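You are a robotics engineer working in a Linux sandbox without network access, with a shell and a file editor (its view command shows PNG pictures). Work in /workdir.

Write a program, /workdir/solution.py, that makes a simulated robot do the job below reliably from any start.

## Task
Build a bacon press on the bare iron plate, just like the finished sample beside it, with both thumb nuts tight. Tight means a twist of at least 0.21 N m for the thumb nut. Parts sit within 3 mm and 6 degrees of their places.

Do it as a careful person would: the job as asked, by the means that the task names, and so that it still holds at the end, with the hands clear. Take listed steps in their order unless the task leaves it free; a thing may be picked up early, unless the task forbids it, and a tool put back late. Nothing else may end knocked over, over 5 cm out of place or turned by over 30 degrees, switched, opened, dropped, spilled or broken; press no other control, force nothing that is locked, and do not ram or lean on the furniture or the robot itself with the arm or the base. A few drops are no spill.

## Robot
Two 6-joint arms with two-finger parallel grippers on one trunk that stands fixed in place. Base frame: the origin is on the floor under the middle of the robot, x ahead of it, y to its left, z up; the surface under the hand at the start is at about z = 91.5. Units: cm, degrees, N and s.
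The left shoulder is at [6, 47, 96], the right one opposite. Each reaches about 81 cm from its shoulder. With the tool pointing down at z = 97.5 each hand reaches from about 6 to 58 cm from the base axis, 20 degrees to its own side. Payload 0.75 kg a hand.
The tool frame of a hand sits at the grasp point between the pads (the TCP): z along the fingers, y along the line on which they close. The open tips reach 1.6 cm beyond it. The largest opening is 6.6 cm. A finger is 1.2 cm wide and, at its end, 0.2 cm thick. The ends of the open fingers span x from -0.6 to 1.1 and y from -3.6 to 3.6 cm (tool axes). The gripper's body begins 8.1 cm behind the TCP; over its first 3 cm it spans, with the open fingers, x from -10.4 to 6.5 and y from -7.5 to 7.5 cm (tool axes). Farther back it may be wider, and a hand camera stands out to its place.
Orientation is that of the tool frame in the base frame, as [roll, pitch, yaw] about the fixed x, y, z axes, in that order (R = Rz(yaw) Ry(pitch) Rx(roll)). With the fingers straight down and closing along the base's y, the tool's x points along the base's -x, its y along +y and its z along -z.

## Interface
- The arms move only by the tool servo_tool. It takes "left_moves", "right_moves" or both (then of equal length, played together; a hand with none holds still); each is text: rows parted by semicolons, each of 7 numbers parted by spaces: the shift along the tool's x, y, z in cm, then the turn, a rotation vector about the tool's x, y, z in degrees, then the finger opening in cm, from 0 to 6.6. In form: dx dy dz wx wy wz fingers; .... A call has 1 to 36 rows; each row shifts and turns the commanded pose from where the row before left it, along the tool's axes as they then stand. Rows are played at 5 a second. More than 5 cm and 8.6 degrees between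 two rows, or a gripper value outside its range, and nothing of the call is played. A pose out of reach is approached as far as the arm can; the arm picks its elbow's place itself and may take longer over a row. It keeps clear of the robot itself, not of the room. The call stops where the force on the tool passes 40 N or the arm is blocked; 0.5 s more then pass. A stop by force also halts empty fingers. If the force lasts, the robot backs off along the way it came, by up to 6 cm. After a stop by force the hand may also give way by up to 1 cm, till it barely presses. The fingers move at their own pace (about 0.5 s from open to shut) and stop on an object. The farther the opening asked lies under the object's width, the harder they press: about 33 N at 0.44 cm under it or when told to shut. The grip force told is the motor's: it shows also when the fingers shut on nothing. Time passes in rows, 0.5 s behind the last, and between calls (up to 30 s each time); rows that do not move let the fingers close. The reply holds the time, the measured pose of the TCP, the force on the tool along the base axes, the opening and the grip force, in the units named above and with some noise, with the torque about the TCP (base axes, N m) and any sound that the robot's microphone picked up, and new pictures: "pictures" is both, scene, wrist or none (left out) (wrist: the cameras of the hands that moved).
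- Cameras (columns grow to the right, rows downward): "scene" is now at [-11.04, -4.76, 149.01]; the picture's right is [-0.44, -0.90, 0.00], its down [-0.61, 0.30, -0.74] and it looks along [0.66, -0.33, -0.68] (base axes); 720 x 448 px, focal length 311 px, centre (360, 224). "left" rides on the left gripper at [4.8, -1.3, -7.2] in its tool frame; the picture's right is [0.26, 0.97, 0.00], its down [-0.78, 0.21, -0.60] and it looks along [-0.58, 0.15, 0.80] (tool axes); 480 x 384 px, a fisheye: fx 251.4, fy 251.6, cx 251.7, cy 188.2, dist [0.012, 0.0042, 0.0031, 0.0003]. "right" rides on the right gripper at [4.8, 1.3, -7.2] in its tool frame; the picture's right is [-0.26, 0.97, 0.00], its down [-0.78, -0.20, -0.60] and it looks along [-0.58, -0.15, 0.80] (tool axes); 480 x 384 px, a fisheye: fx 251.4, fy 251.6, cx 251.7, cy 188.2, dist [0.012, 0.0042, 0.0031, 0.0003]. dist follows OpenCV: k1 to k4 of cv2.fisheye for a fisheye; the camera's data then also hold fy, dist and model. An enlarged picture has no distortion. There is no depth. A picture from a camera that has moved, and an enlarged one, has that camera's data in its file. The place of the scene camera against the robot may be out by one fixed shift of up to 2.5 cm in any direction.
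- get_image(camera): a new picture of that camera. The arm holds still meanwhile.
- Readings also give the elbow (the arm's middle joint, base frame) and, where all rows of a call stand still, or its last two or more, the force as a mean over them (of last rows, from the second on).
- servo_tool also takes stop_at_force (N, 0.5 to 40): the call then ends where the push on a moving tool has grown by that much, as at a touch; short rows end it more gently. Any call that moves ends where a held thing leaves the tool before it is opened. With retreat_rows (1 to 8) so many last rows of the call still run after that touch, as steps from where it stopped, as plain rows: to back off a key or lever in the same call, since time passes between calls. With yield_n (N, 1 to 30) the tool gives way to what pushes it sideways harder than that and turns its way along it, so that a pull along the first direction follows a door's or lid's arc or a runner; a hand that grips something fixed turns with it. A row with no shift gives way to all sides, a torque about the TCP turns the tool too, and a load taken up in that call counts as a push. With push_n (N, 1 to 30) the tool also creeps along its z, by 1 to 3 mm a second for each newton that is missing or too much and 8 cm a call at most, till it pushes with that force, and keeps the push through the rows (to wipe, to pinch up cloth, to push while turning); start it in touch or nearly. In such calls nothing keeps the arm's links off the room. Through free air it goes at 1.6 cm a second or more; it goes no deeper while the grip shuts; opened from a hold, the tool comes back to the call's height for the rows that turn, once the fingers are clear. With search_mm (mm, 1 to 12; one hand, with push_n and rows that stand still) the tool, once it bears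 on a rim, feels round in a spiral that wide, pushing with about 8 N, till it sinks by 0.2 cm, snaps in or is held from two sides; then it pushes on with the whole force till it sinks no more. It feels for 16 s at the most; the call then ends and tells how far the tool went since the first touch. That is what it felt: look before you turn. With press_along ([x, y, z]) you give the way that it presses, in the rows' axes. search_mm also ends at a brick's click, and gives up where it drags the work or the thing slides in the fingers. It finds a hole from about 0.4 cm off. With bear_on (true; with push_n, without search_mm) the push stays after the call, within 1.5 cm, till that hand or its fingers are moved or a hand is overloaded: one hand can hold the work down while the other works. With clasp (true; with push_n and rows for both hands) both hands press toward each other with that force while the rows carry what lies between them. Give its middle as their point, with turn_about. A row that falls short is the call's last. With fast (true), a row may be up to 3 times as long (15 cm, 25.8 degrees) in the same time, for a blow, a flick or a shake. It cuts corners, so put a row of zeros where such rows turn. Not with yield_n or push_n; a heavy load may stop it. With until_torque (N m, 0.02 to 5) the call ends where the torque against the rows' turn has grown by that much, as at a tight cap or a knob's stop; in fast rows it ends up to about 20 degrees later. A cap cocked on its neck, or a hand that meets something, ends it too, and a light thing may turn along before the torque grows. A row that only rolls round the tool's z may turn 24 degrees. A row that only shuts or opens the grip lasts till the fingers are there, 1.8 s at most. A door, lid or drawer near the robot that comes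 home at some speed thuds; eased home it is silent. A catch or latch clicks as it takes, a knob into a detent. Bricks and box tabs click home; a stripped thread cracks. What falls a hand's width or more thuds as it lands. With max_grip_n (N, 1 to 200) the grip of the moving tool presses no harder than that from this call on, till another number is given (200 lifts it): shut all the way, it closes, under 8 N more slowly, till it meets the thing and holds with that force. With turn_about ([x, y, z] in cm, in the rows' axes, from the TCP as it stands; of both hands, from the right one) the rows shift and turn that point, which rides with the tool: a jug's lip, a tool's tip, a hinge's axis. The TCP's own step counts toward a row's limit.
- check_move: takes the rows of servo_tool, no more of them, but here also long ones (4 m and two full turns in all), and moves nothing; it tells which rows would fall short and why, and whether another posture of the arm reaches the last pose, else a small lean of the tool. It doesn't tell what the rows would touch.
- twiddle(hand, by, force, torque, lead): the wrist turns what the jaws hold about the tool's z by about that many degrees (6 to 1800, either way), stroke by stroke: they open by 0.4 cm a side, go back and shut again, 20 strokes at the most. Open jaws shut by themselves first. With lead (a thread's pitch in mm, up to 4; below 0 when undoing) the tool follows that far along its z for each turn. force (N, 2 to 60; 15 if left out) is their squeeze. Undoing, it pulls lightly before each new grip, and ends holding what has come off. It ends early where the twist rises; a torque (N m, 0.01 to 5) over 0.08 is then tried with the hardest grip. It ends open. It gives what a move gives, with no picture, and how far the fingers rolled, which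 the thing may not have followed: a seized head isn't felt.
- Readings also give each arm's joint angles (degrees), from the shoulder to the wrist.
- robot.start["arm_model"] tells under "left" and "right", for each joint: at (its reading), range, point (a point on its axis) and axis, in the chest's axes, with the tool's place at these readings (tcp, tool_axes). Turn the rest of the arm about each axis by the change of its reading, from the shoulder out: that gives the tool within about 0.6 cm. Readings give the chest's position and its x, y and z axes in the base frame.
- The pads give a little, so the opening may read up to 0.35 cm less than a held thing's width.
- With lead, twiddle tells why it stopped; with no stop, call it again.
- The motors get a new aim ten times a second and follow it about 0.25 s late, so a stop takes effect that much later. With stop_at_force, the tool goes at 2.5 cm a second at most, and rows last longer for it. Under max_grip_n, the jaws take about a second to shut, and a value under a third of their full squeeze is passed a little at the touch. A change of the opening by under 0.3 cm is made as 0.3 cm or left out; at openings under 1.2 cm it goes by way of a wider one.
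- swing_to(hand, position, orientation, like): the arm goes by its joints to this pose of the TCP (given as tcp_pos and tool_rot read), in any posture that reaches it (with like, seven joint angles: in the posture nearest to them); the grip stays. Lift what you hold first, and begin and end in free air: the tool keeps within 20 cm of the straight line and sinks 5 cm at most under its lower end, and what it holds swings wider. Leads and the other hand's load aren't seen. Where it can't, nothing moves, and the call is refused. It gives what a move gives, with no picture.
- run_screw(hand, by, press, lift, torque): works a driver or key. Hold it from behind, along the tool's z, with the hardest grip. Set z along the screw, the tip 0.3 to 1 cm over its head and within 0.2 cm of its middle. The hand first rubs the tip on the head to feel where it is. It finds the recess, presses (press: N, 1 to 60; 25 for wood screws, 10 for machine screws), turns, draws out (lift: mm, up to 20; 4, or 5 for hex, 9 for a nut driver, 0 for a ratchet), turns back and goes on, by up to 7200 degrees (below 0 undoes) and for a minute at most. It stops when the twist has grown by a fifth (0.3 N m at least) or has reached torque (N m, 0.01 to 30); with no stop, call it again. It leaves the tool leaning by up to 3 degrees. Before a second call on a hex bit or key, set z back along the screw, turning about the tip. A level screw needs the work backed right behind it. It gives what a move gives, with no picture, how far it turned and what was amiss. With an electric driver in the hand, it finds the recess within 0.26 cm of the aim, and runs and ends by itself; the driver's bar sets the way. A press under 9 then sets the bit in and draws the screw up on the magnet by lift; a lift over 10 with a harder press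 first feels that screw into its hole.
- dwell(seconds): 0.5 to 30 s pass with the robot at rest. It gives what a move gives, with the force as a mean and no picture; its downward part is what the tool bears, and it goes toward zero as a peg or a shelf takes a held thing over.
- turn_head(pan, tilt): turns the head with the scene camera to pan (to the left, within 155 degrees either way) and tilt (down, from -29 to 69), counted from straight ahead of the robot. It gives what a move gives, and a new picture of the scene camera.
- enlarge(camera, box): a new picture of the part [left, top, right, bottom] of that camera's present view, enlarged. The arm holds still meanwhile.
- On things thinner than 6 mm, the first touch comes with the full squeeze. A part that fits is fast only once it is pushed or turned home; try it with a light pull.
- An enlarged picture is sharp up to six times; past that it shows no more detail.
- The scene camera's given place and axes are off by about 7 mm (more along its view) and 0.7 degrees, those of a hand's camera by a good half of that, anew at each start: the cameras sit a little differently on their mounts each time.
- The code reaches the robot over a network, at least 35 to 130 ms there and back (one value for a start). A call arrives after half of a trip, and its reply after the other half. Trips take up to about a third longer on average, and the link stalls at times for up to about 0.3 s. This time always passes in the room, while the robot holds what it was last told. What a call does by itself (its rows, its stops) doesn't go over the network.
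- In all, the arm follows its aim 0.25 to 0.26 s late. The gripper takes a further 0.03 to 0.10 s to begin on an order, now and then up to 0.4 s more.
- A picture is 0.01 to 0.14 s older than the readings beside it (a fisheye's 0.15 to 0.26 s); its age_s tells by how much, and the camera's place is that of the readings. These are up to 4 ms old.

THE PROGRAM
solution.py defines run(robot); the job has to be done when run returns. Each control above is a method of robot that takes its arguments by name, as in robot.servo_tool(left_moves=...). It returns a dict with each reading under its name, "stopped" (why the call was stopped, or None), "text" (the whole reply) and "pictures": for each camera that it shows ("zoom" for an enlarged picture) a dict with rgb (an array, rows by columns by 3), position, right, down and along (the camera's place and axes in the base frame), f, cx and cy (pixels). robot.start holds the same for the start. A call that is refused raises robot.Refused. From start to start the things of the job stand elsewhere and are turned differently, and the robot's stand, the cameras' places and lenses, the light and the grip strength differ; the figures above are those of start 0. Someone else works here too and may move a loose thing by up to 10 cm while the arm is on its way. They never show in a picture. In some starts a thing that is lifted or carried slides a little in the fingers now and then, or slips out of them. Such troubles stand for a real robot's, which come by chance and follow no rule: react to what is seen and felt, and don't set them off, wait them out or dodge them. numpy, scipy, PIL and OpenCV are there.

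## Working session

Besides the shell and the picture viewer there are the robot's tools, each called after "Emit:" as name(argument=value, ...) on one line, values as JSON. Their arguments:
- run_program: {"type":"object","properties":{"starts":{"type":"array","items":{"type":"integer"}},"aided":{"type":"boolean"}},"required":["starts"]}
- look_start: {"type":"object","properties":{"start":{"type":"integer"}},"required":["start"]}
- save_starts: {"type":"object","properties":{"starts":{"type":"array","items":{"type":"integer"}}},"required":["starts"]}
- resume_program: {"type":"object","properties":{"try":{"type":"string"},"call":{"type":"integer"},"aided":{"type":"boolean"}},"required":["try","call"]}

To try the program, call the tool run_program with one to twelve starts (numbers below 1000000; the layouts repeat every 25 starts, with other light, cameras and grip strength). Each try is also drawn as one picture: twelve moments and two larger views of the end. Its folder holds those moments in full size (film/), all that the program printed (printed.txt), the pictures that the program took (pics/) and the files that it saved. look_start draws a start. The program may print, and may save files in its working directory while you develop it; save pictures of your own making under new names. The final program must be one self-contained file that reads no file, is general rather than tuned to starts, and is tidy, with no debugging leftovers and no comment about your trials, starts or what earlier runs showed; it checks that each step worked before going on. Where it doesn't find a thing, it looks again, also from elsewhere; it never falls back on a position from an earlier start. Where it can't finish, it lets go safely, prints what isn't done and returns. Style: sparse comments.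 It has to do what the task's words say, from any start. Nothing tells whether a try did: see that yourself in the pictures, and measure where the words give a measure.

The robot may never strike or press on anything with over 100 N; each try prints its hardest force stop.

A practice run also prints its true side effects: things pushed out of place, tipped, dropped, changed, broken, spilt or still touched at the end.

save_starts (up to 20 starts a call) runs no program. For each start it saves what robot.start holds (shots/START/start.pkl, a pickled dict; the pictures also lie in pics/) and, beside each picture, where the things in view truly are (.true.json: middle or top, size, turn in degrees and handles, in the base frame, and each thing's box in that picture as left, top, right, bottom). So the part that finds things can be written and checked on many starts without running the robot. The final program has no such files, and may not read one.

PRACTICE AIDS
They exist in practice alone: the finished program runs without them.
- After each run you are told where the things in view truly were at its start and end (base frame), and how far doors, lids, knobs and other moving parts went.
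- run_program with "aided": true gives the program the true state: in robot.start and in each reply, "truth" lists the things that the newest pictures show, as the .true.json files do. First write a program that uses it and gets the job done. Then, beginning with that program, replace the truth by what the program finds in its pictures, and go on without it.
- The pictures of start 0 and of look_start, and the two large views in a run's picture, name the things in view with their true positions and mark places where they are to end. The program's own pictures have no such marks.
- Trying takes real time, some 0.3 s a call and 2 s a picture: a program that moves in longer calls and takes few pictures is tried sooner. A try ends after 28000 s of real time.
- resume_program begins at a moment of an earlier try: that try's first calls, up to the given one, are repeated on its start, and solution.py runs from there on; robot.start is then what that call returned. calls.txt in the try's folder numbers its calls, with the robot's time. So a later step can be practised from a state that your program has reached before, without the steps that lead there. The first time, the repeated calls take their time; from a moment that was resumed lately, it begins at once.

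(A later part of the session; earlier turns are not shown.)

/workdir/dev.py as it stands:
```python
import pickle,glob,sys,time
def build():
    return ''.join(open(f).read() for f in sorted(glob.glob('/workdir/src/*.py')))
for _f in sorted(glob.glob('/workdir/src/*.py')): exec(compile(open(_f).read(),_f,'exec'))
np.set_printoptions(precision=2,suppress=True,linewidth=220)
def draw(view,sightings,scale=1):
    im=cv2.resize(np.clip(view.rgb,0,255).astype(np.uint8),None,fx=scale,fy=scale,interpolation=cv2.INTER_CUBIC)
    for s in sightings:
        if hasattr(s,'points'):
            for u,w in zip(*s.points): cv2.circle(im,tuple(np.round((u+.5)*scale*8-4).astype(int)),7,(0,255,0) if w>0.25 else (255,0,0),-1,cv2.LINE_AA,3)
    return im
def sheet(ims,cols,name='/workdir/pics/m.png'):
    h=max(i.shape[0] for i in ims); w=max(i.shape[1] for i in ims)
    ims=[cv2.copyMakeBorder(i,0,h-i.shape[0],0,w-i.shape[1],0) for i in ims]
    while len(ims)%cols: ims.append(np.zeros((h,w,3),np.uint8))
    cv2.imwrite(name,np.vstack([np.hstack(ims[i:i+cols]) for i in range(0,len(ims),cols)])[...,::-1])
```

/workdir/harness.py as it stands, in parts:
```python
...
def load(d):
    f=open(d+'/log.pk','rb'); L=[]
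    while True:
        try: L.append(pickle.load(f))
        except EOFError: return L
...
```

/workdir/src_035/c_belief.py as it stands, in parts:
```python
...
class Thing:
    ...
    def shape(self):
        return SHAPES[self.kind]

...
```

```bash
cd /workdir && sed -n 1660,2076p solution.py
```

```text
            if arm.holds and self.look(arm, arm.held):
                return True
        return False

    def check_held(self, arm, pushed=False, exactly=True):
        if not self.see_held(arm, pushed) and (exactly or not arm.holds):
            raise Setback('the %s has slipped' % arm.held.name)

    def setting(self, part, W, yaw):
        """The tool's pose that puts the held part at W, with the hand turned near yaw."""
        tool = inv(self.belief.value[part])
        turn = wrap(yaw - heading(-(W @ tool)[:3, 0]))
        return W @ pose(R=about_z(turn if part.shape.round else np.pi * np.round(turn / np.pi))) @ tool

    def let_go(self, arm, T, sigma, carrier=None, shove=np.zeros(3)):
        part, arm.held = arm.held, None
        part.put(T, sigma, carrier)
        if shove.any():
            arm.slide(shifted(arm.locate(), shove), 0.5, learn=False)
        arm.grip(opening_for(part.kind))
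        self.load_changed(arm, part)

    def put_down(self, W, grasp, righting=False):
        """Leaves the held part on the table: the same way up as it was, or else turned over."""
        arm, part = grasp.arm, grasp.arm.held
        T = holding(part.kind, W, grasp.yaw, grasp.lean)
        shove = (T - self.haul(arm, part, W, T)[1])[:3, 3] if arm.laden else np.zeros(3)

        def aim(gap):
            R = self.setting(part, W, grasp.yaw)[:3, :3]
            if righting or not arm.reaches(pose(T[:3, 3] - shove, R), -1):
                R = facing(grasp.yaw, grasp.lean, grasp.tilt)
            X = apply(pose(R=R) @ self.belief.value[part], np.vstack(part.shape.solids + part.shape.lines))
            return pose(np.r_[W[:2, 3] - (X.min(0) + X.max(0))[:2] / 2, TABLE + gap - X[:, 2].min()] - shove, R)

        self.travel(arm, arm.raised(aim(0), 5.0))
        self.check_held(arm, exactly=False)
        arm.slide(aim(0.5), 1.0)
        arm.slide(aim(-0.15), 0.3, learn=False)
        self.let_go(arm, flat(W[:2, 3], grasp.yaw if righting else yaw_of(part.locate())), on_top(0.4, 3), shove=shove)
        arm.slide(backed(arm.locate(), part.kind))
        if righting:
            part.kind, part.doubtful = RIGHTING[part.kind][0], True
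        else:
            self.require(arm, part)

    def relay(self, part, lane=()):
        """Moves a part to a better place, turning it over if it has toppled. Returns whether there was a way."""
        righting = part.kind in RIGHTING and self.plan_righting(part, lane)
        plan = righting or self.plan_relay(part, lane)
        if plan and self.ready(plan[1].arm):
            self.take(part, plan[1])
            self.put_down(*plan[2:], bool(righting))
        return bool(plan)

    def drag(self, part):
        """Draws a bar out of a tight place by one end. Returns whether there was a way."""
        plan = not part.shape.small and self.plan_drag(part)
        if plan and self.ready(plan[1].arm):
            _, grasp, x, shift = plan
            arm, part.doubtful = grasp.arm, True
            self.close_on(part, lambda: part.locate() @ pose((x, 0, 0)), grasp)
            part.put(shifted(part.locate(), shift), on_top(1, 10))
            arm.slide(shifted(arm.locate(), shift), 0.6, learn=False)
            arm.grip(opening_for(part.kind))
            arm.slide(backed(arm.locate(), part.kind))
        return bool(plan)

    def turn_over(self, shield):
        """Lifts an upturned shield by one end in a loose grip and lays it down the other way up.

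        Returns whether there was a way."""
        plan = shield.upturned and self.plan_turn(shield, shield.locate())
        if plan:
            arm, (_, yaw, poses) = self.right, plan
            end = pose(inv(shield.locate())[:3, :2] @ unit(yaw) * END_HOLD)
            shield.doubtful = True
            self.close_on(shield, lambda: shield.locate() @ end, Grasp(0, arm, yaw, 0, 0))
            shield.upturned = False
            self.lose(shield)
            try:
                arm.grip(0.0, max_grip_n=7)
                arm.follow([q for A, B in zip(poses, poses[1:]) for q in arm.pace(*map(arm.joints_for, (A, B)), 1.0)])
            finally:
                arm.grip(opening_for('shield'), max_grip_n=200)
            arm.slide(backed(arm.locate(), 'shield'))
        return bool(plan)

    def set_aside(self, arm):
        plan = self.plan_spot(arm, arm.held, self.spots(arm.held, ()), arm.origin[1].lean)
        self.put_down(*plan[1:] if plan else arm.origin)

    def pull(self, x, grasp, shift):
        self.close_on(self.plate, lambda: self.on_stud(x, self.stack_height()), grasp)
        arm, T = grasp.arm, grasp.arm.locate()
        arm.slide(shifted(T, shift), 0.8, learn=False)
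        self.plate.put(shifted(self.plate.locate(), (arm.locate() - T)[:3, 3] * [1, 1, 0]), on_top(1, 15))
        arm.grip(opening_for('plate'))
        for part in self.loose():
            if propped(part.locate()):
                self.lose(part)
        arm.slide(backed(arm.locate(), 'plate'))

    def shift_plate(self, shunned=()):
        """One step toward having the plate where the right hand can work on it: clears its way, or pulls it.

        Returns whether there was a way."""
        studs = {x: self.on_stud(x, self.stack_height()) for x in (-STUD_X, STUD_X)}
        grasps = {x: list(filter(None, (self.grasp(arm, self.plate, W, lean) for arm in self.arms for lean in LEANS)))
                  for x, W in studs.items()}
        stuck = set()
        for x, shift, lane, blocking in self.lanes([x for x in studs if grasps[x]], shunned):
            for part in sorted(blocking, key=lambda part: self.right.radius(part.xy)):
                if part not in stuck and self.relay(part, lane):
                    return True
                stuck.add(part)
            plan = not blocking and self.plan_pull(studs[x], grasps[x], shift)
            if plan:
                shut_in = self.shut_in(self.loose(), self.plate, lane[-1])
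                if not any(self.relay(part, lane) for part in shut_in) and self.ready(plan[1].arm):
                    self.pull(x, *plan[1:])
                return True
        return False

    def recover(self):
        """Frees the hands after a setback, keeping hold of what they still carry."""
        for arm in self.arms:
            if arm.held and not arm.holds:
                self.lose(arm.held)
                arm.held = None
            if arm.laden and arm.leverage(arm.locate()) > LEVERAGE + 5:
                sink = np.eye(6)[1] * self.level(arm.held) / arm.radius(arm.held.xy)
                arm.follow(arm.pace(arm.q, arm.q + sink, 0.5) or [arm.q], learn=False)
                self.let_go(arm, flat(arm.held.xy, yaw_of(arm.held.locate())), on_top(0.4, 3))
            if not arm.held and not arm.opening:
                arm.grip(min(6.6, arm.width + 1.6))
            if arm.locate()[2, 3] < TABLE + HOVER + 2:
                arm.lift(TABLE + HOVER + 3 - arm.locate()[2, 3])


# ---------------------------------------------------------------- building

AMPLE, FIRM = 0.36, 0.26  # N m, as felt: a twist that is plenty, and one that is enough if the fingers then slip


class Builder(Handler):
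    """Stacks the parts on the studs and tightens the nuts."""

    def __init__(self, robot):
        super().__init__(robot)
        self.sought, self.relaid, self.setbacks, self.troubled = [], [], 0, False
        self.idle_twists = [0.04]
        self.due = [-2, -1, -2, -1]  # tightening one nut can ease the other, so each gets a second turn

    def take_aim(self, part, x, yaw, move):
        """Measures the held part, the plate and the tips of the studs from the side, and ends above them."""
        arm, studs, views = self.right, [x] if part.shape.round else [-STUD_X, STUD_X], 0
        for i, T in enumerate(islice(self.viewpoints(arm, self.setting(part, self.on_stud(x, HOVER), yaw), studs), 4)):
            (arm.slide if i else move)(T)
            if not i:
                self.check_held(arm)
            if (self.look if views else self.look_twice)(arm, self.plate):
                views += 1
                for tip in (self.tips[stud] for stud in studs):
                    if self.in_sight(arm, tip):
                        self.look(arm, tip)
            if views == len(studs):
                break
        if not views:
            raise Setback('the plate is not where it was')
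        arm.slide(self.setting(part, self.on_stud(x, HOVER), yaw))
        self.look(arm, self.plate)

    def hop(self, part, W, yaw, level, count, nudge):
        """Tries to get the held part down past a level where its holes may catch. Later tries are set off from W."""
        arm, radius = self.right, (nudge + 0.007 * count) * bool(count)
        W = flat(W[:2, 3] + radius * unit(2.4 * count), yaw_of(W) + 0.6 * DEG * np.sin(4 * count))

        def aim(height):
            return self.setting(part, shifted(W, (level + height) * UP), yaw)

        arm.slide(aim(0.8), 0.5)
        arm.settle(aim(0.4), self.belief.value[part][:3, 3], 0.05)
        arm.slide(aim(-0.3), 0.25, learn=False)
        arm.slide(shifted(arm.locate(), (aim(-0.95) - arm.locate())[2, 3] * UP), 0.25, learn=False, press=True)
        self.check_held(arm, pushed=True)
        return self.level(part) < level - 0.4

    def thread(self, part, x, yaw):
        """Brings the held part's holes over the tips of the studs."""
        arm, tips = self.right, STUD_TOP - 0.7 * (part.kind == 'shield')
        self.take_aim(part, x, yaw, partial(self.travel, arm))
        for count in range(13):
            if count % 4 == 1:
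                arm.lift(HOVER - self.level(part))
                self.take_aim(part, x, yaw, arm.slide)
            if self.hop(part, self.on_stud(x, 0), yaw, tips, count, 0.11):
                return
        raise Setback('the %s does not go on the stud' % part.name)

    def lower(self, part, seat, yaw):
        """Lets the held part down its studs in stages, easing it past any place where it catches."""
        arm, counts = self.right, iter(range(1, 21))
        for _ in range(16):
            W, goal = flat(part.xy, yaw_of(part.locate())), self.level(part) - 1.3
            last = goal < seat + 0.1
            T = self.setting(part, shifted(W, (seat - 0.25 if last else goal) * UP), yaw)
            arm.slide(T, 0.5, learn=False, press=last)
            # A bar that catches at one end swings in the fingers, so that the hand shows only half of it.
            felt = seat + (part.locate()[2, 3] - TABLE - seat) * (2 if last and not part.shape.round else 1)
            if last or felt > goal + 0.5:
                self.see_held(arm, pushed=True)
            level = max(felt, self.level(part))
            if not arm.holds or last and level < seat + 0.7:
                return
            if level > goal + 0.5 and not any(self.hop(part, W, yaw, level, count, 0.05) for count in counts):
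                break
        raise Setback('the %s sticks on the stud' % part.name)

    def mount(self, part, x, seat, grasp):
        self.thread(part, x, grasp.yaw)
        if part.kind == 'nut':
            self.right.held = None
            part.put(pose((x, 0, seat)), IN_HAND * [1, 1, 3, 1, 1, 1], self.plate)
            self.mounted.append(part)
            return self.run_down(part, seat)
        self.lower(part, seat, grasp.yaw)
        self.let_go(self.right, pose((x, 0, seat)), IN_HAND, self.plate)
        if not self.seated(part, seat + 0.7):
            self.take(part, grasp)
            raise Setback('the %s does not lie on its seat' % part.name)
        self.mounted.append(part)

    def seated(self, part, level):
        """Draws the open hand back from a part on the studs, and sees that the part is no higher than the level."""
        arm = self.right
        arm.lift(3.0)
        self.belief.loosen(part, [0, 0, 0.25, 0, 0, 0])
        seen = self.look(arm, part)
        arm.lift(max(0.5, TABLE + HOVER + 1.6 - arm.locate()[2, 3]))
        if not seen or self.level(part) > level - 0.2:
            self.belief.loosen(part, [0, 0, 0.5, 0, 0, 0])
            self.look(arm, self.plate)
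            self.look(arm, part)
        return self.level(part) < level

    def run_down(self, nut, seat):
        """Turns the nut that the fingers hold, stroke by stroke, until it bears on the grip."""
        arm, (start, end) = self.right, self.right.limits[5]
        height = TABLE + seat + 0.6 + FINGER_TIP
        for stroke in range(14):
            stopped = arm.roll(end, 16 * DEG, until_torque=0.12)
            if not stopped:
                self.idle_twists.append(arm.twist)
            if stopped or not stroke:
                arm.relax()
            arm.grip(opening_for('nut'))
            if stopped:
                self.belief.loosen(self.plate, on_top(0.2, 1.5))
                if not self.seated(nut, seat + 0.4):
                    raise Setback('the nut binds above its seat')
                return self.fixed.append(nut)
            arm.roll(start, 23 * DEG)
            if abs(height - arm.locate()[2, 3]) > 0.15:
                arm.settle(shifted(arm.locate(), (height - arm.locate()[2, 3]) * UP), (0, 0, 1), 0.15, 0.15)
            self.shut(arm, nut)
        raise Setback('the nut does not go down')

    def close_on_nut(self, nut, offset=0.0):
        yaw = self.right.outward(nut.xy)
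        self.belief.loosen(nut, [0, 0, 0.1 if nut in self.fixed else 0.3, 0, 0, 0])
        grasp = Grasp(0, self.right, yaw, 0, 0)
        self.close_on(nut, lambda: flat(nut.xy + offset * unit(yaw), z=nut.locate()[2, 3]), grasp)

    def wrench(self):
        """Turns the held nut on in small steps while the pads stay on it. Returns the twists that were felt."""
        arm, origin, twists = self.right, self.right.locate(), [0.0]
        while len(twists) < 15 and twists[-1] < AMPLE:
            arm.roll(arm.order[5] + 4 * DEG, 4 * DEG)
            if not arm.width > 2.4:
                break
            twists.append(arm.twist - np.median(self.idle_twists))
            if np.linalg.norm((arm.locate() - origin)[:3, 3]) > 0.35:
                break
        arm.relax()
        return np.array(twists)

    def tighten(self, nut):
        """Grips a nut in the middle of the pads and turns it, again and again, until it resists firmly."""
        for _ in range(5):
            self.close_on_nut(nut, 0.2)
            twists = self.wrench()
            self.right.grip(opening_for('nut'))
            self.right.lift(4.0)
            self.belief.loosen(self.plate, on_top(0.2, 1.5))
            peaks = np.maximum.accumulate(twists)
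            if peaks[-1] >= AMPLE or np.any((peaks >= FIRM) & (twists < peaks - 0.08)):
                return self.due.pop()
            if peaks[-1] < 0.08 and len(twists) > 6:
                return self.fixed.remove(nut)
        raise Setback('the nut does not get tight')

    def find_on_stud(self, part):
        """Sees whether a lost part sits on the stud that it was meant for."""
        name, x, seat = STEPS[len(self.mounted)]
        for turn in (-50, 50) if part.name == name and self.plate.known else ():
            arm = self.visit(self.on_stud(x, 0)[:2, 3] + 5 * unit(self.right.outward(self.plate.xy)), turn)
            part.kind = name
            part.put(pose((x, 0, seat)), IN_HAND * [1, 1, 3, 1, 1, 1], self.plate)
            seen = self.sight(arm, self.picture_of(arm, part), part, 0.55)
            if seen and (name == 'nut' or abs(self.level(part) - seat) < 0.45):
                part.doubtful = False
                return self.mounted.append(part)
            self.lose(part)

    def seek(self, thing):
        if self.sought.count(thing) > 2:
            raise Hopeless('the %s is nowhere to be seen' % thing.name)
        if thing.doubtful:
            self.find_on_stud(thing)
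        if not thing.known:
            self.scout(thing)
        if not thing.known:
            self.sought.append(thing)
            self.phantoms.clear()

    def add_part(self):
        """Mounts the next part, or first brings it, or something that hems it in, to a better place."""
        name, x, seat = STEPS[len(self.mounted)]
        parts = [part for part in self.loose() if part.name == name]
        if not parts:
            return self.seek(next(thing for thing in self.things if thing.name == name and not thing.known))
        plan = cheapest(self.plan_mount(part, x, seat) for part in parts if part.kind == name and not part.upturned)
        if plan:
            _, part, take, leave = plan
            self.take(part, take)
            if not part.upturned:
                self.mount(part, x, seat, leave)
        elif not self.turn_over(parts[0]):
            self.make_way(parts)

    def make_way(self, parts):
        """Moves one of the parts, or else the nearest thing that may be in the way."""
        feet = np.vstack([apply(part.locate(), part.shape.foot) for part in parts])
        ranks = {other: max(0, other.distance(feet).min()) + 6 * self.relaid.count(other)
                 for other in self.loose() + [self.plate] * (self.stack_height() < 8)}
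        ranks.update({part: 6 * max(0, self.relaid.count(part) - 2) - 1 for part in parts})
        for thing in sorted((thing for thing in ranks if ranks[thing] < 18), key=ranks.get):
            if self.shift_plate(parts) if thing is self.plate else self.relay(thing) or self.drag(thing):
                return self.relaid.append(thing)
        self.fumbles.clear()
        raise Setback('no %s can be reached' % parts[0].name)

    def advance(self):
        """Does the next thing that is due."""
        for arm in self.arms:
            if arm.held:
                return self.set_aside(arm)
        if not self.right.calibrated:
            return self.calibrate(self.right)
        for thing in self.things:
            if not thing.known and (thing is self.plate or thing not in self.sought):
                return self.seek(thing)
            if thing.known and thing.doubtful:
                return self.examine(thing)
        for nut, (name, _, seat) in zip(self.mounted, STEPS):
            if name == 'nut' and nut not in self.fixed:
                self.close_on_nut(nut)
                return self.run_down(nut, seat)
        if len(self.mounted) == len(STEPS):
            self.due.append(self.due.pop(0))
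            return self.tighten(self.mounted[self.due[-1]])
        if self.off_station(self.plate.locate()) < 0:
            return self.add_part()
        if not self.shift_plate():
            self.fumbles.clear()
            raise Setback('there is no way to bring the plate within reach')

    def empty_hands(self):
        for arm in self.arms:
            if arm.held:
                self.set_aside(arm)

    def attempt(self, *actions):
        """Does the actions in turn, and tells whether that went without a setback."""
        try:
            for action in (self.recover,) * self.troubled + actions:
                action()
            self.troubled = False
        except (Setback, self.robot.Refused) as setback:
            print('Setback: %s.' % setback)
            self.setbacks, self.troubled = self.setbacks + 1, True
        return not self.troubled

    def work(self):
        for _ in range(120):
            if not self.due:
                return
            if self.setbacks > 24:
                break
            self.attempt(self.go_home, self.survey, self.advance)
        raise Hopeless('too much has gone wrong')

    def finish(self):
        any(self.attempt(self.empty_hands, self.go_home) for _ in range(4))
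        undone = ['mounting a ' + name for name, _, _ in STEPS[len(self.mounted):]] + ['tightening the nuts']
        print('Not done: %s.' % ', '.join(undone) if self.due else 'The press is built and both nuts are tight.')


def run(robot):
    builder = Builder(robot)
    try:
        builder.work()
    except Hopeless as reason:
        print('Giving up: %s.' % reason)
    finally:
        builder.finish()
```

```bash
cd /workdir && cat stub.py final.py; wc -l harness.py; cat harness.py | head -150; ls runs/037_start149 runs/036_start130; head -c 1500 runs/037_start149/calls.txt; nproc
```

```text
import sys; sys.path.insert(0,'/workdir')
from harness import *
def run(robot): main(robot)
import glob
s=''.join(open(f).read() for f in sorted(glob.glob('/workdir/src/*.py')))
a='        self.points = U + N * (A @ move)[:, None], fit[n, best]\n'; assert a in s
open('/workdir/solution.py','w').write(s.replace(a,''))
161 harness.py
# development wrapper: logs, overlays, truth comparisons, checkpoints
import dev, pickle, time, os, traceback, copy
from dev import *
class S: n=0; clock=0; truth={}; out=None; last=None; depth=0; t0=time.time(); B=None; pics=True; dir='.'
def say(*a):
    print('%4d %5.1f'%(S.n,S.clock),' '*S.depth+' '.join(str(x) for x in a),file=S.out,flush=True)
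def enc(r):
    r=dict(r); r['pictures']={c:{**p,'rgb':cv2.imencode('.png',p['rgb'])[1]} for c,p in r.get('pictures',{}).items()}; return r
def dec(r):
    r=dict(r); r['pictures']={c:{**p,'rgb':cv2.imdecode(p['rgb'],1)} for c,p in r.get('pictures',{}).items()}; return r
def load(d):
    f=open(d+'/log.pk','rb'); L=[]
    while True:
        try: L.append(pickle.load(f))
        except EOFError: return L
def note(r):
    S.clock=r.get('clock',S.clock); S.last=r
    if r.get('truth'): S.truth=r['truth']
class Log:
    def __init__(s,robot):
        s.r=robot; s.start=robot.start; s.Refused=robot.Refused; s.f=open('log.pk','wb'); pickle.dump((S.n,'start',{},enc(robot.start)),s.f); note(robot.start)
    def __getattr__(s,n):
        def f(**k):
            r=getattr(s.r,n)(**k); S.n+=1; pickle.dump((S.n,n,k,enc(r)),s.f); s.f.flush(); note(r)
            if r.get('stopped'): say('STOPPED',r['stopped'])
            for key in r:
                if 'sound' in key or 'heard' in key: say('SOUND',key,r[key])
            return r
        return f
class Replay:
    class Refused(Exception): pass
    def __init__(s,d):
        s.L={x[0]:x for x in load(d)}; s.start=dec(s.L[min(s.L)][3])
    def __getattr__(s,n):
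        def f(**k):
            S.n+=1
            if S.n not in s.L or s.L[S.n][1]!=n: raise SystemExit('replay diverged at %d: %s'%(S.n,n))
            r=dec(s.L[S.n][3]); note(r); return r
        return f
def err(thing):
    T=thing.locate(); c=[t for t in S.truth if thing.name in t['name']]
    if not c: return ''
    t=min(c,key=lambda t:np.linalg.norm(np.array(t['centre'][:2])-T[:2,3]))
    m=apply(T,[0,0,t['size'][2]/2])
    return 'true %s err %s%s tilt %s/%.1f'%(np.array(t['centre']),m-t['centre'],'' if thing.shape.round else ' yaw %.1f'%(wrap(yaw_of(T)-t['yaw']*DEG,np.pi)/DEG),t['tilt'],np.arccos(min(1,T[2,2]))/DEG)
def short(x):
    if isinstance(x,Arm): return x.side
    if isinstance(x,Thing): return x.kind+(str(x.xy.round(1)) if x.known else '?')
    if isinstance(x,np.ndarray) and x.shape==(4,4): return 'T%s'%x[:3,3].round(2)
    if isinstance(x,np.ndarray) and x.ndim==1 and len(x)>6: return str(x.round(2))
    if isinstance(x,(list,tuple)): return '('+','.join(short(y) for y in x[:7])+')'
    if isinstance(x,(float,np.floating)): return '%.2f'%x
    if callable(x): return 'f'
    return str(x)
def trace(cls,name,ret=False):
    f=getattr(cls,name)
    def g(self,*a,**k):
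        if not ret: say(name,*[short(x) for x in a])
        S.depth+=1; t=time.process_time()
        try: r=f(self,*a,**k)
        finally: S.depth-=1
        if ret: say(name,short(a[0]) if a else '','->',short(r),'%.1fs'%(time.process_time()-t))
        return r
    setattr(cls,name,g)
for n in 'turn_over drag calibrate take put_down shift_plate thread mount run_down let_go recover scout pull lower examine find_on_stud tighten'.split():
    if hasattr(Builder,n): trace(Builder,n)
for n in 'shows_flanges plan_turn plan_drag look_around plan_mount plan_relay plan_righting hop seated wrench'.split(): trace(Builder,n,True)
_init=Sighting.__init__
def init(self,*a,**k): _init(self,*a,**k); S.sighting=self
Sighting.__init__=init
_sight=Watcher.sight
def sight(self,arm,view,thing,*a,**k):
    _,T,cov=self.expect(arm,thing); r=_sight(self,arm,view,thing,*a,**k); s=S.sighting; d=between(T,s.T); _,T2,_=self.expect(arm,thing); e=between(T,T2)
    if s.score>0 or not a: say('see',thing.kind,'OK' if r else 'FAIL','%.2f %.2f'%(s.score,s.seen),'sd',np.sqrt(np.diag(cov)[:3]),'d',e[:3],(e[3:]/DEG).round(1),err(thing))
    if S.pics and s.score>0: cv2.imwrite(S.dir+'/s%04d_%s.jpg'%(S.n,thing.kind),draw(view,[s])[...,::-1])
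    return r
Watcher.sight=sight
_fing=Watcher.look_at_fingers
def fing(self,arm):
    r=_fing(self,arm); d=between(arm.told_mount,self.belief.value[arm.mount]); say('fingers %.2f'%S.sighting.score,arm.told_mount[:3,:3]@d[:3],d[3:]/DEG); return r
Watcher.look_at_fingers=fing
_search=Watcher.search
def search(self,view,things,*a,**k):
    t=time.process_time(); r=_search(self,view,things,*a,**k)
    say('survey %.1fs real %d'%(time.process_time()-t,time.time()-S.t0),' '.join(short(t) for t in things))
    say('  offsets',*[self.belief.value[a.offsets]/DEG for a in self.arms],'scene',between(self.told_head,self.belief.value['scene'])[:3],'plate',err(self.plate) if self.plate.known else '')
    im=np.clip(view.rgb,0,255).astype(np.uint8); im[~view.unclaimed]=im[~view.unclaimed]*[.7,1,.7]
    if S.pics: cv2.imwrite(S.dir+'/o%04d.jpg'%S.n,im[...,::-1])
    return r
Watcher.search=search
_follow=Arm.follow
def follow(self,path,*a,**k):
    try: return _follow(self,path,*a,**k)
    finally:
        T=self.locate(); say('go',self.side[0],len(path),T[:3,3],'miss',(T-self.locate(q=path[-1]))[:3,3],((self.q-path[-1])/DEG).round(1),'F',np.array(S.last.get(self.side+'_force',0)).round(0),'w',self.width)
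Arm.follow=follow
_grip=Arm.grip
def grip(self,o,*a,**k):
    p=self.locate()[:3,3]; r=_grip(self,o,*a,**k); say('grip',o,'w',self.width,S.last.get(self.side+'_grasp_force'),'moved',self.locate()[:3,3]-p); return r
Arm.grip=grip
_print=print
dev.print=lambda *a: (say('PRINT',*a),S.said.append(1),len(S.said)>6 and 'Setback' in a[0] or _print(str(a[0]).replace('the right arm stopped','r').replace('(right hand)','')[:90]))
S.said=[]
def checkpoint(B):
    keep=B.robot,B.overview
    B.robot=B.right.robot=B.left.robot=B.overview=None
    pickle.dump((S.n,B),open(S.dir+'/ck%04d.pk'%S.n,'wb'))
    B.robot,B.overview=keep; B.right.robot=B.left.robot=B.robot
def restore(f,robot):
    S.n,B=pickle.load(open(f,'rb')); B.robot=B.right.robot=B.left.robot=robot
    if not hasattr(B,'sought'):
        B.sought,B.setbacks,B.troubled,B.sample=[],0,False,B.things[1]
        for t in B.things+list(B.tips.values()): t.name=t.kind; t.doubtful=not t.known; t.__dict__.pop('shape',None)
    for a in B.arms: a.__dict__.setdefault('misses',0)
    for t in B.things: t.__dict__.setdefault('upturned',False); t.__dict__.setdefault('strayed',t.doubtful)
    B.troubled=False; [B.__dict__.setdefault(k,[]) for k in ('relaid','phantoms','fumbles')]
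    if not hasattr(B,'due'): B.due,B.idle_twists,B.fixed=[-2,-1,-2,-1],[0.04],[B.plate]+list(B.tight)
    return B
_survey=Watcher.survey
def survey(self): checkpoint(self); return _survey(self)
Watcher.survey=survey
def main(robot,ck=None,body=None):
    S.out=open('dev.txt','w')
    if ck: S.n=int(ck[-7:-3])
    robot=Log(robot); B=restore(ck,robot) if ck else Builder(robot)
    try:
        if body: body(B)
        else:
            try: B.work()
            except Hopeless as e: dev.print('Giving up: %s'%e)
            B.finish()
    except Exception:
        say(traceback.format_exc()); print(traceback.format_exc()[-160:])
    say('end real %d'%(time.time()-S.t0))
def offline(d,ck=None,body=None):
    S.out=sys.stdout; S.dir='/workdir/pics/off'; os.makedirs(S.dir,exist_ok=True); robot=Replay(d)
    B=restore(d+'/ck%04d.pk'%ck,robot) if ck else Builder(robot); S.B=B
    body(B) if body else B.work()
_roll=Arm.roll
def roll(self,*a,**k):
    r=_roll(self,*a,**k); say('roll %.1f order %.1f twist %.2f'%(self.q[5]/DEG,self.order[5]/DEG,self.twist),self.locate()[:3,3],'w',self.width,[(t['centre'],t['yaw'],t['tilt']) for t in S.truth if ('nut' in t['name'] or 'plate' in t['name']) and t['centre'][2]>96]); return r
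Arm.roll=roll

_identify=Watcher.identify
def identify(self,arm,part):
    S.fits=[]; _i=Sighting.__init__
    def i2(s,view,shape,*a,**k): _i(s,view,shape,*a,**k); S.fits.append((next(k for k in SHAPES if SHAPES[k] is shape),s,view))
    Sighting.__init__=i2
    try: return _identify(self,arm,part)
    finally:
runs/036_start130:
calls.txt
ck0002.pk
ck0016.pk
ck0036.pk
ck0056.pk
ck0078.pk
ck0092.pk
ck0106.pk
ck0128.pk
ck0137.pk
ck0145.pk
ck0167.pk
ck0187.pk
ck0209.pk
ck0231.pk
ck0281.pk
ck0319.pk
ck0353.pk
ck0378.pk
ck0508.pk
ck0540.pk
ck0562.pk
ck0596.pk
ck0659.pk
ck0715.pk
ck0777.pk
ck0805.pk
ck0833.pk
ck0861.pk
dev.txt
film
film.png
log.pk
o0006.jpg
o0020.jpg
o0040.jpg
o0060.jpg
o0082.jpg
o0096.jpg
o0110.jpg
o0132.jpg
o0141.jpg
o0149.jpg
o0171.jpg
o0191.jpg
o0213.jpg
o0235.jpg
o0285.jpg
o0323.jpg
o0357.jpg
o0382.jpg
o0512.jpg
o0544.jpg
o0566.jpg
o0600.jpg
o0663.jpg
o0719.jpg
o0781.jpg
o0809.jpg
o0837.jpg
o0865.jpg
pics
printed.txt
s0009_ferrule.jpg
s0009_grip.jpg
s0009_spacer.jpg
s0011_grip.jpg
s0011_nut.jpg
s0011_plate.jpg
s0011_shield.jpg
s0013_ferrule.jpg
s0013_grip.jpg
s0013_plate.jpg
s0013_spacer.jpg
s0015_ferrule.jpg
s0015_grip.jpg
s0015_plate.jpg
s0015_spacer.jpg
s0022_spacer.jpg
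s0024_spacer.jpg
s0028_spacer.jpg
s0030_spacer.jpg
s0035_spacer.jpg
s0042_grip.jpg
s0044_grip.jpg
s0048_grip.jpg
s0050_grip.jpg
s0055_grip.jpg
s0062_nut.jpg
s0064_nut.jpg
s0069_nut.jpg
s0072_nut.jpg
s0077_nut.jpg
s0084_plate.jpg
s0086_plate.jpg
s0099_shield.jpg
s0099_weight.jpg
s0101_nut.jpg
s0101_plate.jpg
s0103_nut.jpg
s0103_shield.jpg
s0103_weight.jpg
s0105_nut.jpg
s0105_shield.jpg
s0105_weight.jpg
s0112_weight.jpg
s0114_weight.jpg
s0118_weight.jpg
s0121_weight.jpg
s0127_weight.jpg
s0134_weight.jpg
s0135_weight.jpg
s0143_ferrule.jpg
s0143_nut.jpg
s0143_plate.jpg
s0143_spacer.jpg
s0144_weight.jpg
s0151_weight.jpg
s0153_weight.jpg
s0159_weight.jpg
s0161_weight.jpg
s0166_weight.jpg
s0173_shield.jpg
s0175_shield.jpg
s0179_shield.jpg
s0181_shield.jpg
s0186_shield.jpg
s0193_nut.jpg
s0195_nut.jpg
s0197_nut.jpg
s0201_nut.jpg
s0203_nut.jpg
s0208_nut.jpg
s0215_weight.jpg
s0217_weight.jpg
s0222_weight.jpg
s0225_weight.jpg
s0230_weight.jpg
s0237_weight.jpg
s0239_weight.jpg
s0245_weight.jpg
s0248_weight.jpg
s0249_plate.jpg
s0250_tip.jpg
s0251_tip.jpg
s0253_plate.jpg
s0254_tip.jpg
s0256_plate.jpg
s0261_weight.jpg
s0264_weight.jpg
s0269_weight.jpg
s0276_weight.jpg
s0279_weight.jpg
s0287_spacer.jpg
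s0289_spacer.jpg
s0295_spacer.jpg
s0297_spacer.jpg
s0298_plate.jpg
s0299_tip.jpg
s0301_plate.jpg
s0307_spacer.jpg
s0314_spacer.jpg
s0317_spacer.jpg
s0325_spacer.jpg
s0327_spacer.jpg
s0331_spacer.jpg
s0333_spacer.jpg
s0334_plate.jpg
s0336_plate.jpg
s0341_spacer.jpg
s0348_spacer.jpg
s0351_spacer.jpg
s0359_shield.jpg
s0361_shield.jpg
s0363_shield.jpg
s0369_shield.jpg
s0372_shield.jpg
s0377_shield.jpg
s0384_shield.jpg
s0386_shield.jpg
s0390_shield.jpg
s0392_shield.jpg
s0393_plate.jpg
s0394_tip.jpg
s0396_plate.jpg
s0397_tip.jpg
s0399_plate.jpg
s0406_shield.jpg
s0409_shield.jpg
s0414_shield.jpg
s0422_shield.jpg
s0427_shield.jpg
s0432_shield.jpg
s0439_shield.jpg
s0444_shield.jpg
s0451_shield.jpg
s0456_shield.jpg
s0462_shield.jpg
s0470_shield.jpg
s0478_shield.jpg
s0485_shield.jpg
s0493_shield.jpg
s0500_shield.jpg
s0503_shield.jpg
s0506_shield.jpg
s0514_ferrule.jpg
s0516_ferrule.jpg
s0520_ferrule.jpg
s0522_ferrule.jpg
s0523_plate.jpg
s0524_tip.jpg
s0526_plate.jpg
s0531_ferrule.jpg
s0535_ferrule.jpg
s0538_ferrule.jpg
s0546_ferrule.jpg
s0548_ferrule.jpg
s0554_ferrule.jpg
s0556_ferrule.jpg
s0561_ferrule.jpg
s0568_ferrule.jpg
s0570_ferrule.jpg
s0576_ferrule.jpg
s0578_ferrule.jpg
s0579_plate.jpg
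s0581_plate.jpg
s0586_ferrule.jpg
s0591_ferrule.jpg
s0594_ferrule.jpg
s0602_grip.jpg
s0604_grip.jpg
s0609_grip.jpg
s0611_grip.jpg
s0612_plate.jpg
s0613_tip.jpg
s0615_plate.jpg
s0616_tip.jpg
s0618_plate.jpg
s0626_grip.jpg
s0629_grip.jpg
s0637_grip.jpg
s0645_grip.jpg
s0652_grip.jpg
s0654_grip.jpg
s0657_grip.jpg
s0665_nut.jpg
s0667_nut.jpg
s0672_nut.jpg
s0674_nut.jpg
s0675_plate.jpg
s0676_tip.jpg
s0678_plate.jpg
s0683_nut.jpg
s0713_nut.jpg
s0721_nut.jpg
s0723_nut.jpg
s0725_nut.jpg
s0730_nut.jpg
s0732_nut.jpg
s0733_plate.jpg
s0734_tip.jpg
s0736_plate.jpg
s0744_nut.jpg
s0775_nut.jpg
s0783_nut.jpg
s0785_nut.jpg
s0811_nut.jpg
s0813_nut.jpg
s0839_nut.jpg
s0841_nut.jpg
s0867_nut.jpg
s0869_nut.jpg
solution.py

runs/037_start149:
calls.txt
film
film.png
pics
printed.txt
solution.py
1 1.2 s turn_head
2 4.6 s servo_tool
3 4.7 s enlarge
4 4.8 s enlarge
5 4.9 s enlarge
6 5.0 s enlarge
7 10.1 s servo_tool
8 10.2 s get_image
9 10.4 s get_image
10 13.5 s servo_tool
11 13.6 s get_image
12 17.9 s servo_tool
13 18.0 s get_image
14 22.4 s servo_tool
15 22.5 s get_image
16 26.4 s servo_tool
17 26.5 s enlarge
18 26.6 s enlarge
19 26.7 s enlarge
20 26.8 s enlarge
21 32.1 s servo_tool
22 32.2 s enlarge
23 34.0 s servo_tool
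24 34.2 s enlarge
25 35.8 s servo_tool
26 36.8 s servo_tool
27 37.8 s servo_tool
28 39.1 s servo_tool
29 39.2 s enlarge
30 43.0 s servo_tool
31 43.1 s enlarge
32 44.5 s servo_tool
33 46.0 s servo_tool
34 46.9 s servo_tool
35 48.5 s servo_tool
36 48.6 s enlarge
37 52.6 s servo_tool
38 52.7 s enlarge
39 52.8 s enlarge
40 52.9 s enlarge
41 53.0 s enlarge
42 59.1 s servo_tool
43 59.2 s enlarge
44 60.8 s servo_tool
45 60.9 s enlarge
46 62.5 s servo_tool
47 63.5 s servo_tool
48 65.0 s servo_tool
49 66.8 s servo_tool
50 67.8 s servo_tool
51 70.2 s servo_tool
52 73.8 s servo_tool
53 73.9 s enlarge
54 74.0 s enlarge
55 74.1 s enlarge
56 74.2 s enlarge
57 80.0 s servo_tool
58 80.1 s get_image
59 80.8 s enlarge
60 84.4 s servo_tool
61 84.5 s enlarge
62 84.5 s enlarge
63 84.6 s enlarge
64 84.7 s enlarge
65 90.8 s servo_tool
66 90.9 s enlarge
67 92.3 s servo_tool
68 92.4 s enlarge
69 94.0 s servo_tool
70 95.0 s servo_tool
71 96.4 s servo_tool
72 96.5 s enlarge
73 101.1 s servo_tool
74 101.2 s enlarge
75 102.8 s servo_tool
76 104.0 s servo_tool
77 105.0 s servo_t2
```

```bash
cd /workdir && nproc; cat dev.py | head -40; cat mont.py; ls runs/037_start157/pics | wc -l; ls runs/037_start157/pics | grep png | tr '\n' ' ' | cut -c1-6000; cat runs/037_start157/pics/$(ls runs/037_start157/pics | grep json | sed -n 200p); ls runs/037_start157/film
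```

```text
2
import pickle,glob,sys,time
def build():
    return ''.join(open(f).read() for f in sorted(glob.glob('/workdir/src/*.py')))
for _f in sorted(glob.glob('/workdir/src/*.py')): exec(compile(open(_f).read(),_f,'exec'))
np.set_printoptions(precision=2,suppress=True,linewidth=220)
def draw(view,sightings,scale=1):
    im=cv2.resize(np.clip(view.rgb,0,255).astype(np.uint8),None,fx=scale,fy=scale,interpolation=cv2.INTER_CUBIC)
    for s in sightings:
        if hasattr(s,'points'):
            for u,w in zip(*s.points): cv2.circle(im,tuple(np.round((u+.5)*scale*8-4).astype(int)),7,(0,255,0) if w>0.25 else (255,0,0),-1,cv2.LINE_AA,3)
    return im
def sheet(ims,cols,name='/workdir/pics/m.png'):
    h=max(i.shape[0] for i in ims); w=max(i.shape[1] for i in ims)
    ims=[cv2.copyMakeBorder(i,0,h-i.shape[0],0,w-i.shape[1],0) for i in ims]
    while len(ims)%cols: ims.append(np.zeros((h,w,3),np.uint8))
    cv2.imwrite(name,np.vstack([np.hstack(ims[i:i+cols]) for i in range(0,len(ims),cols)])[...,::-1])
import pickle,cv2,numpy as np
ims=[]
for s in range(25):
    st=pickle.load(open(f'shots/{s}/start.pkl','rb'))
    im=st['pictures']['scene']['rgb'][130:350,130:460].copy()
    cv2.putText(im,str(s),(5,15),0,0.5,(255,0,0),1)
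    ims.append(im)
m=np.vstack([np.hstack(ims[i*5:i*5+5]) for i in range(5)])
cv2.imwrite('pics/m.png',m[...,::-1])
924
000_left.png 000_right.png 000_scene.png 001_scene.png 005_zoom.png 006_zoom.png 007_zoom.png 008_zoom.png 011_right.png 012_right.png 014_right.png 017_right.png 020_right.png 022_zoom.png 023_zoom.png 024_zoom.png 025_zoom.png 028_zoom.png 030_zoom.png 038_zoom.png 041_zoom.png 047_zoom.png 049_zoom.png 050_zoom.png 051_zoom.png 052_zoom.png 055_zoom.png 057_zoom.png 063_zoom.png 065_zoom.png 071_zoom.png 074_zoom.png 075_zoom.png 076_zoom.png 077_zoom.png 080_right.png 082_right.png 090_right.png 093_right.png 098_right.png 101_zoom.png 102_zoom.png 103_zoom.png 104_zoom.png 107_zoom.png 109_zoom.png 111_zoom.png 116_zoom.png 119_zoom.png 124_zoom.png 127_zoom.png 128_zoom.png 129_zoom.png 130_zoom.png 132_right.png 135_right.png 137_right.png 145_zoom.png 146_zoom.png 147_zoom.png 148_zoom.png 151_right.png 153_right.png 161_zoom.png 162_zoom.png 163_zoom.png 164_zoom.png 167_left.png 168_left.png 170_left.png 173_left.png 175_left.png 177_zoom.png 178_zoom.png 179_zoom.png 180_zoom.png 183_left.png 185_left.png 189_left.png 193_left.png 199_left.png 202_zoom.png 203_zoom.png 204_zoom.png 205_zoom.png 207_right.png 209_right.png 211_right.png 221_right.png 225_right.png 226_right.png 227_zoom.png 229_right.png 231_right.png 237_right.png 240_right.png 249_right.png 256_right.png 264_right.png 267_right.png 270_zoom.png 271_zoom.png 272_zoom.png 273_zoom.png 275_zoom.png 278_zoom.png 280_zoom.png 284_zoom.png 286_zoom.png 287_right.png 288_zoom.png 290_right.png 295_zoom.png 304_zoom.png 307_zoom.png 310_zoom.png 311_zoom.png 312_zoom.png 313_zoom.png 316_zoom.png 318_zoom.png 320_zoom.png 324_zoom.png 326_zoom.png 327_right.png 328_zoom.png 330_right.png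 336_zoom.png 344_zoom.png 347_zoom.png 350_zoom.png 351_zoom.png 352_zoom.png 353_zoom.png 356_left.png 358_left.png 362_left.png 364_left.png 369_left.png 372_zoom.png 373_zoom.png 374_zoom.png 375_zoom.png 377_right.png 379_right.png 381_right.png 389_right.png 394_zoom.png 395_zoom.png 396_zoom.png 397_zoom.png 399_right.png 400_right.png 402_right.png 403_right.png 405_right.png 406_zoom.png 408_zoom.png 409_zoom.png 410_zoom.png 411_zoom.png 414_right.png 415_right.png 417_zoom.png 418_zoom.png 419_zoom.png 420_zoom.png 422_right.png 424_right.png 431_zoom.png 432_zoom.png 433_zoom.png 434_zoom.png 437_right.png 439_right.png 441_right.png 446_zoom.png 447_zoom.png 448_zoom.png 449_zoom.png 451_right.png 452_right.png 454_zoom.png 455_zoom.png 456_zoom.png 457_zoom.png 459_right.png 461_right.png 464_right.png 470_zoom.png 471_zoom.png 472_zoom.png 473_zoom.png 475_right.png 476_right.png 478_zoom.png 479_zoom.png 480_zoom.png 481_zoom.png 483_right.png 485_right.png 487_right.png 494_zoom.png 495_zoom.png 496_zoom.png 497_zoom.png 499_right.png 500_right.png 502_zoom.png 503_zoom.png 504_zoom.png 505_zoom.png 507_right.png 509_right.png 511_right.png 518_zoom.png 519_zoom.png 520_zoom.png 521_zoom.png 523_right.png 524_right.png 526_zoom.png 527_zoom.png 528_zoom.png 529_zoom.png 531_right.png 533_right.png 535_right.png 541_zoom.png 542_zoom.png 543_zoom.png 544_zoom.png 546_right.png 547_right.png 550_zoom.png 551_zoom.png 552_zoom.png 553_zoom.png 555_right.png 557_right.png 559_right.png 565_zoom.png 566_zoom.png 567_zoom.png 568_zoom.png 570_right.png 571_right.png 573_zoom.png 574_zoom.png 575_zoom.png 576_zoom.png 578_right.png 580_right.png 582_right.png 588_zoom.png 589_zoom.png 590_zoom.png 591_zoom.png 593_right.png 594_right.png 596_zoom.png 597_zoom.png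 598_zoom.png 599_zoom.png 601_right.png 603_right.png 609_zoom.png 610_zoom.png 611_zoom.png 612_zoom.png 615_right.png 616_right.png 618_zoom.png 619_zoom.png 620_zoom.png 621_zoom.png 623_right.png 625_right.png 631_zoom.png 632_zoom.png 633_zoom.png 634_zoom.png 636_right.png 637_right.png 639_zoom.png 640_zoom.png 641_zoom.png 642_zoom.png 644_right.png 646_right.png 648_right.png 655_zoom.png 656_zoom.png 657_zoom.png 658_zoom.png 660_right.png 661_right.png 663_zoom.png 664_zoom.png 665_zoom.png 666_zoom.png 668_right.png 670_right.png 672_right.png 678_zoom.png 679_zoom.png 680_zoom.png 681_zoom.png 683_right.png 684_right.png 687_zoom.png 688_zoom.png 689_zoom.png 690_zoom.png 692_right.png 694_right.png 700_zoom.png 701_zoom.png 702_zoom.png 703_zoom.png 705_right.png 706_right.png 708_zoom.png 709_zoom.png 710_zoom.png 711_zoom.png 713_right.png 715_right.png 722_zoom.png 723_zoom.png 724_zoom.png 725_zoom.png 727_right.png 728_right.png 730_zoom.png 731_zoom.png 732_zoom.png 733_zoom.png 735_right.png 737_right.png 743_zoom.png 744_zoom.png 745_zoom.png 746_zoom.png 748_right.png 749_right.png 751_zoom.png 752_zoom.png 753_zoom.png 754_zoom.png 756_right.png 758_right.png 765_zoom.png 766_zoom.png 767_zoom.png 768_zoom.png 770_right.png 771_right.png 773_zoom.png 774_zoom.png 775_zoom.png 776_zoom.png 778_right.png 780_right.png 786_zoom.png 787_zoom.png 788_zoom.png 789_zoom.png 791_right.png 792_right.png 794_zoom.png 795_zoom.png 796_zoom.png 797_zoom.png 799_right.png 801_right.png 808_zoom.png 809_zoom.png 810_zoom.png 811_zoom.png 813_right.png 814_right.png 816_zoom.png 817_zoom.png 818_zoom.png 819_zoom.png 821_right.png 823_right.png 829_zoom.png 830_zoom.png 831_zoom.png 832_zoom.png 834_right.png 835_right.png 837_zoom.png 838_zoom.png 839_zoom.png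 840_zoom.png 842_right.png 844_right.png 851_zoom.png 852_zoom.png 853_zoom.png 854_zoom.png 856_right.png 857_right.png 859_zoom.png 860_zoom.png 861_zoom.png 862_zoom.png 864_right.png 866_right.png 872_zoom.png 873_zoom.png 874_zoom.png 875_zoom.png 877_right.png 878_right.png 880_zoom.png 881_zoom.png 882_zoom.png 883_zoom.png 885_right.png 887_right.png 894_zoom.png 895_zoom.png 896_zoom.png 897_zoom.png 899_right.png 900_right.png 902_zoom.png 903_zoom.png 904_zoom.png 905_zoom.png 907_right.png 909_right.png 911_right.png 917_zoom.png 918_zoom.png 919_zoom.png 920_zoom.png 922_right.png 923_right.png 925_zoom.png 926_zoom.png 927_zoom.png 928_zoom.png 930_right.png 932_right.png 934_right.png 
{"position": [31.62, -19.63, 102.85], "right": [-0.692, 0.7193, -0.061], "down": [0.5661, 0.5932, 0.5724], "along": [0.4479, 0.3616, -0.8178], "f": 251.4, "cx": 251.7, "cy": 188.2, "fy": 251.6, "dist": [0.012, 0.0042, 0.0031, 0.0003], "model": "fisheye", "age_s": 0.209}00_0s.png
01_39s.png
02_76s.png
03_120s.png
04_174s.png
05_272s.png
06_421s.png
07_582s.png
08_758s.png
09_889s.png
10_1040s.png
11_1184s.png
```

```bash
cd /workdir && for s in 157 158 149; do echo == $s; awk '{printf "%s:%s:%s ", $1, $2, substr($4,1,1)}' runs/037_start$s/calls.txt | tr ' ' '\n' | awk -F: '{ if ($3=="e") {n++} else { if (n>=4) printf "survey@%s(%ss) ", $1-n, $2; n=0 } }'; echo; done
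```

```text
== 157
survey@4(15.8s) survey@18(38.9s) survey@41(64.8s) survey@62(90.7s) survey@85(119.7s) survey@107(148.8s) survey@123(174.0s) survey@137(201.8s) survey@151(240.2s) survey@173(280.4s) survey@237(358.2s) survey@275(399.1s) survey@313(444.0s) survey@333(476.3s) survey@354(501.5s) survey@368(522.9s) survey@376(533.1s) survey@390(551.9s) survey@404(568.6s) survey@412(579.1s) survey@427(596.2s) survey@435(606.7s) survey@450(623.9s) survey@458(634.1s) survey@473(651.3s) survey@481(661.4s) survey@496(678.4s) survey@504(688.4s) survey@519(705.4s) survey@527(715.6s) survey@541(731.9s) survey@549(742.4s) survey@562(757.6s) survey@570(767.8s) survey@583(783.4s) survey@591(794.2s) survey@606(810.9s) survey@614(821.9s) survey@629(838.4s) survey@637(849.9s) survey@650(865.9s) survey@658(877.2s) survey@671(893.1s) survey@679(903.9s) survey@692(919.5s) survey@700(930.5s) survey@713(946.2s) survey@721(956.7s) survey@734(972.0s) survey@742(982.7s) survey@755(998.1s) survey@763(1009.7s) survey@776(1025.9s) survey@784(1037.2s) survey@797(1053.3s) survey@805(1064.3s) survey@818(1079.9s) survey@826(1090.8s) survey@839(1106.2s) survey@847(1117.1s) survey@862(1133.7s) survey@870(1144.9s) survey@885(1161.6s) survey@893(1172.5s) 
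== 158
survey@3(9.1s) survey@17(32.3s) survey@37(57.9s) survey@58(87.1s) survey@78(115.3s) survey@92(140.1s) survey@106(173.1s) survey@127(210.8s) survey@150(248.2s) survey@239(357.7s) survey@276(402.5s) survey@297(430.7s) survey@333(479.1s) survey@356(514.3s) survey@398(563.4s) survey@413(581.5s) survey@421(589.7s) survey@454(628.3s) survey@487(666.1s) survey@536(718.6s) survey@548(733.4s) survey@584(772.2s) survey@647(898.1s) survey@663(921.7s) survey@713(1154.6s) survey@763(1373.8s) 
== 149
survey@3(10.1s) survey@17(32.1s) survey@38(59.1s) survey@53(80.0s) survey@61(90.8s) survey@81(116.6s) survey@95(141.8s) survey@109(175.6s) survey@134(213.6s) survey@156(249.8s) survey@174(276.2s) survey@199(330.1s) survey@210(354.2s) 
```

```bash
cd /workdir && cat > sheetp.py <<'E'
import sys,glob,cv2,json,numpy as np
d=sys.argv[1]; a,b=int(sys.argv[2]),int(sys.argv[3]); out=sys.argv[4]
ims=[]
for f in sorted(glob.glob(d+'/pics/*.png')):
    n=int(f.split('/')[-1].split('_')[0])
    if not a<=n<=b: continue
    j=json.load(open(f[:-4]+'.json'))
    if j['position'][2]>140 and len(sys.argv)<6: continue
    im=cv2.imread(f); s=min(400/im.shape[1],320/im.shape[0]); im=cv2.resize(im,None,fx=s,fy=s,interpolation=cv2.INTER_AREA)
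    im=cv2.copyMakeBorder(im,0,320-im.shape[0],0,400-im.shape[1],0)
    cv2.putText(im,'%d %s'%(n,j['position']),(3,14),0,0.45,(0,255,255),1); ims.append(im)
while len(ims)%4: ims.append(np.zeros((320,400,3),np.uint8))
cv2.imwrite(out,np.vstack([np.hstack(ims[i:i+4]) for i in range(0,len(ims),4)]))
E
python3 sheetp.py runs/037_start157 377 464 pics/a157.png; ls runs/037_start158/pics | grep png | awk -F_ '$1>640 && $1<700' | tr '\n' ' '; python3 sheetp.py runs/037_start158 660 705 pics/a158.png; sed -n 640,668p runs/037_start158/calls.txt | tr '\n' ';'; python3 sheetp.py runs/037_start149 150 235 pics/a149.png; sed -n 150,215p runs/037_start149/calls.txt | tr '\n' ';'
```

```text
643_zoom.png 645_zoom.png 646_right.png 648_zoom.png 650_right.png 657_zoom.png 695_zoom.png 698_zoom.png 699_zoom.png 640 882.1 s servo_tool;641 883.1 s servo_tool;642 884.1 s servo_tool;643 885.5 s servo_tool;644 885.7 s enlarge;645 886.9 s servo_tool;646 892.3 s servo_tool;647 892.4 s enlarge;648 892.5 s enlarge;649 892.6 s enlarge;650 892.8 s enlarge;651 898.1 s servo_tool;652 898.2 s enlarge;653 899.4 s servo_tool;654 899.5 s enlarge;655 901.0 s servo_tool;656 901.1 s enlarge;657 902.7 s servo_tool;658 903.7 s servo_tool;659 905.8 s servo_tool;660 906.9 s servo_tool;661 909.1 s servo_tool;662 914.9 s servo_tool;663 915.0 s enlarge;664 915.1 s enlarge;665 915.2 s enlarge;666 915.3 s enlarge;667 921.7 s servo_tool;668 921.8 s get_image;150 236.6 s servo_tool;151 237.8 s servo_tool;152 238.8 s servo_tool;153 240.2 s servo_tool;154 240.2 s get_image;155 244.4 s servo_tool;156 244.5 s enlarge;157 244.6 s enlarge;158 244.7 s enlarge;159 244.8 s enlarge;160 249.8 s servo_tool;161 249.9 s get_image;162 251.1 s servo_tool;163 251.2 s get_image;164 252.5 s servo_tool;165 252.6 s get_image;166 254.0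 s servo_tool;167 254.9 s servo_tool;168 255.9 s servo_tool;169 257.3 s servo_tool;170 257.4 s get_image;171 266.4 s servo_tool;172 267.2 s servo_tool;173 271.0 s servo_tool;174 271.1 s enlarge;175 271.2 s enlarge;176 271.3 s enlarge;177 271.4 s enlarge;178 276.2 s servo_tool;179 276.3 s get_image;180 277.2 s get_image;181 281.7 s servo_tool;182 281.8 s get_image;183 282.6 s get_image;184 288.0 s servo_tool;185 288.1 s get_image;186 288.9 s enlarge;187 295.6 s servo_tool;188 295.6 s get_image;189 296.4 s enlarge;190 302.2 s servo_tool;191 308.2 s servo_tool;192 308.3 s get_image;193 308.6 s enlarge;194 316.9 s servo_tool;195 318.0 s servo_tool;196 318.1 s get_image;197 318.2 s enlarge;198 325.3 s servo_tool;199 325.4 s enlarge;200 325.5 s enlarge;201 325.6 s enlarge;202 325.6 s enlarge;203 330.1 s servo_tool;204 330.2 s get_image;205 330.5 s get_image;206 334.2 s servo_tool;207 334.3 s get_image;208 334.6 s get_image;209 339.3 s servo_tool;210 339.4 s enlarge;211 339.5 s enlarge;212 339.6 s enlarge;213 339.7 s enlarge;214 354.2 s servo_tool;215 354.3 s enlarge;
```

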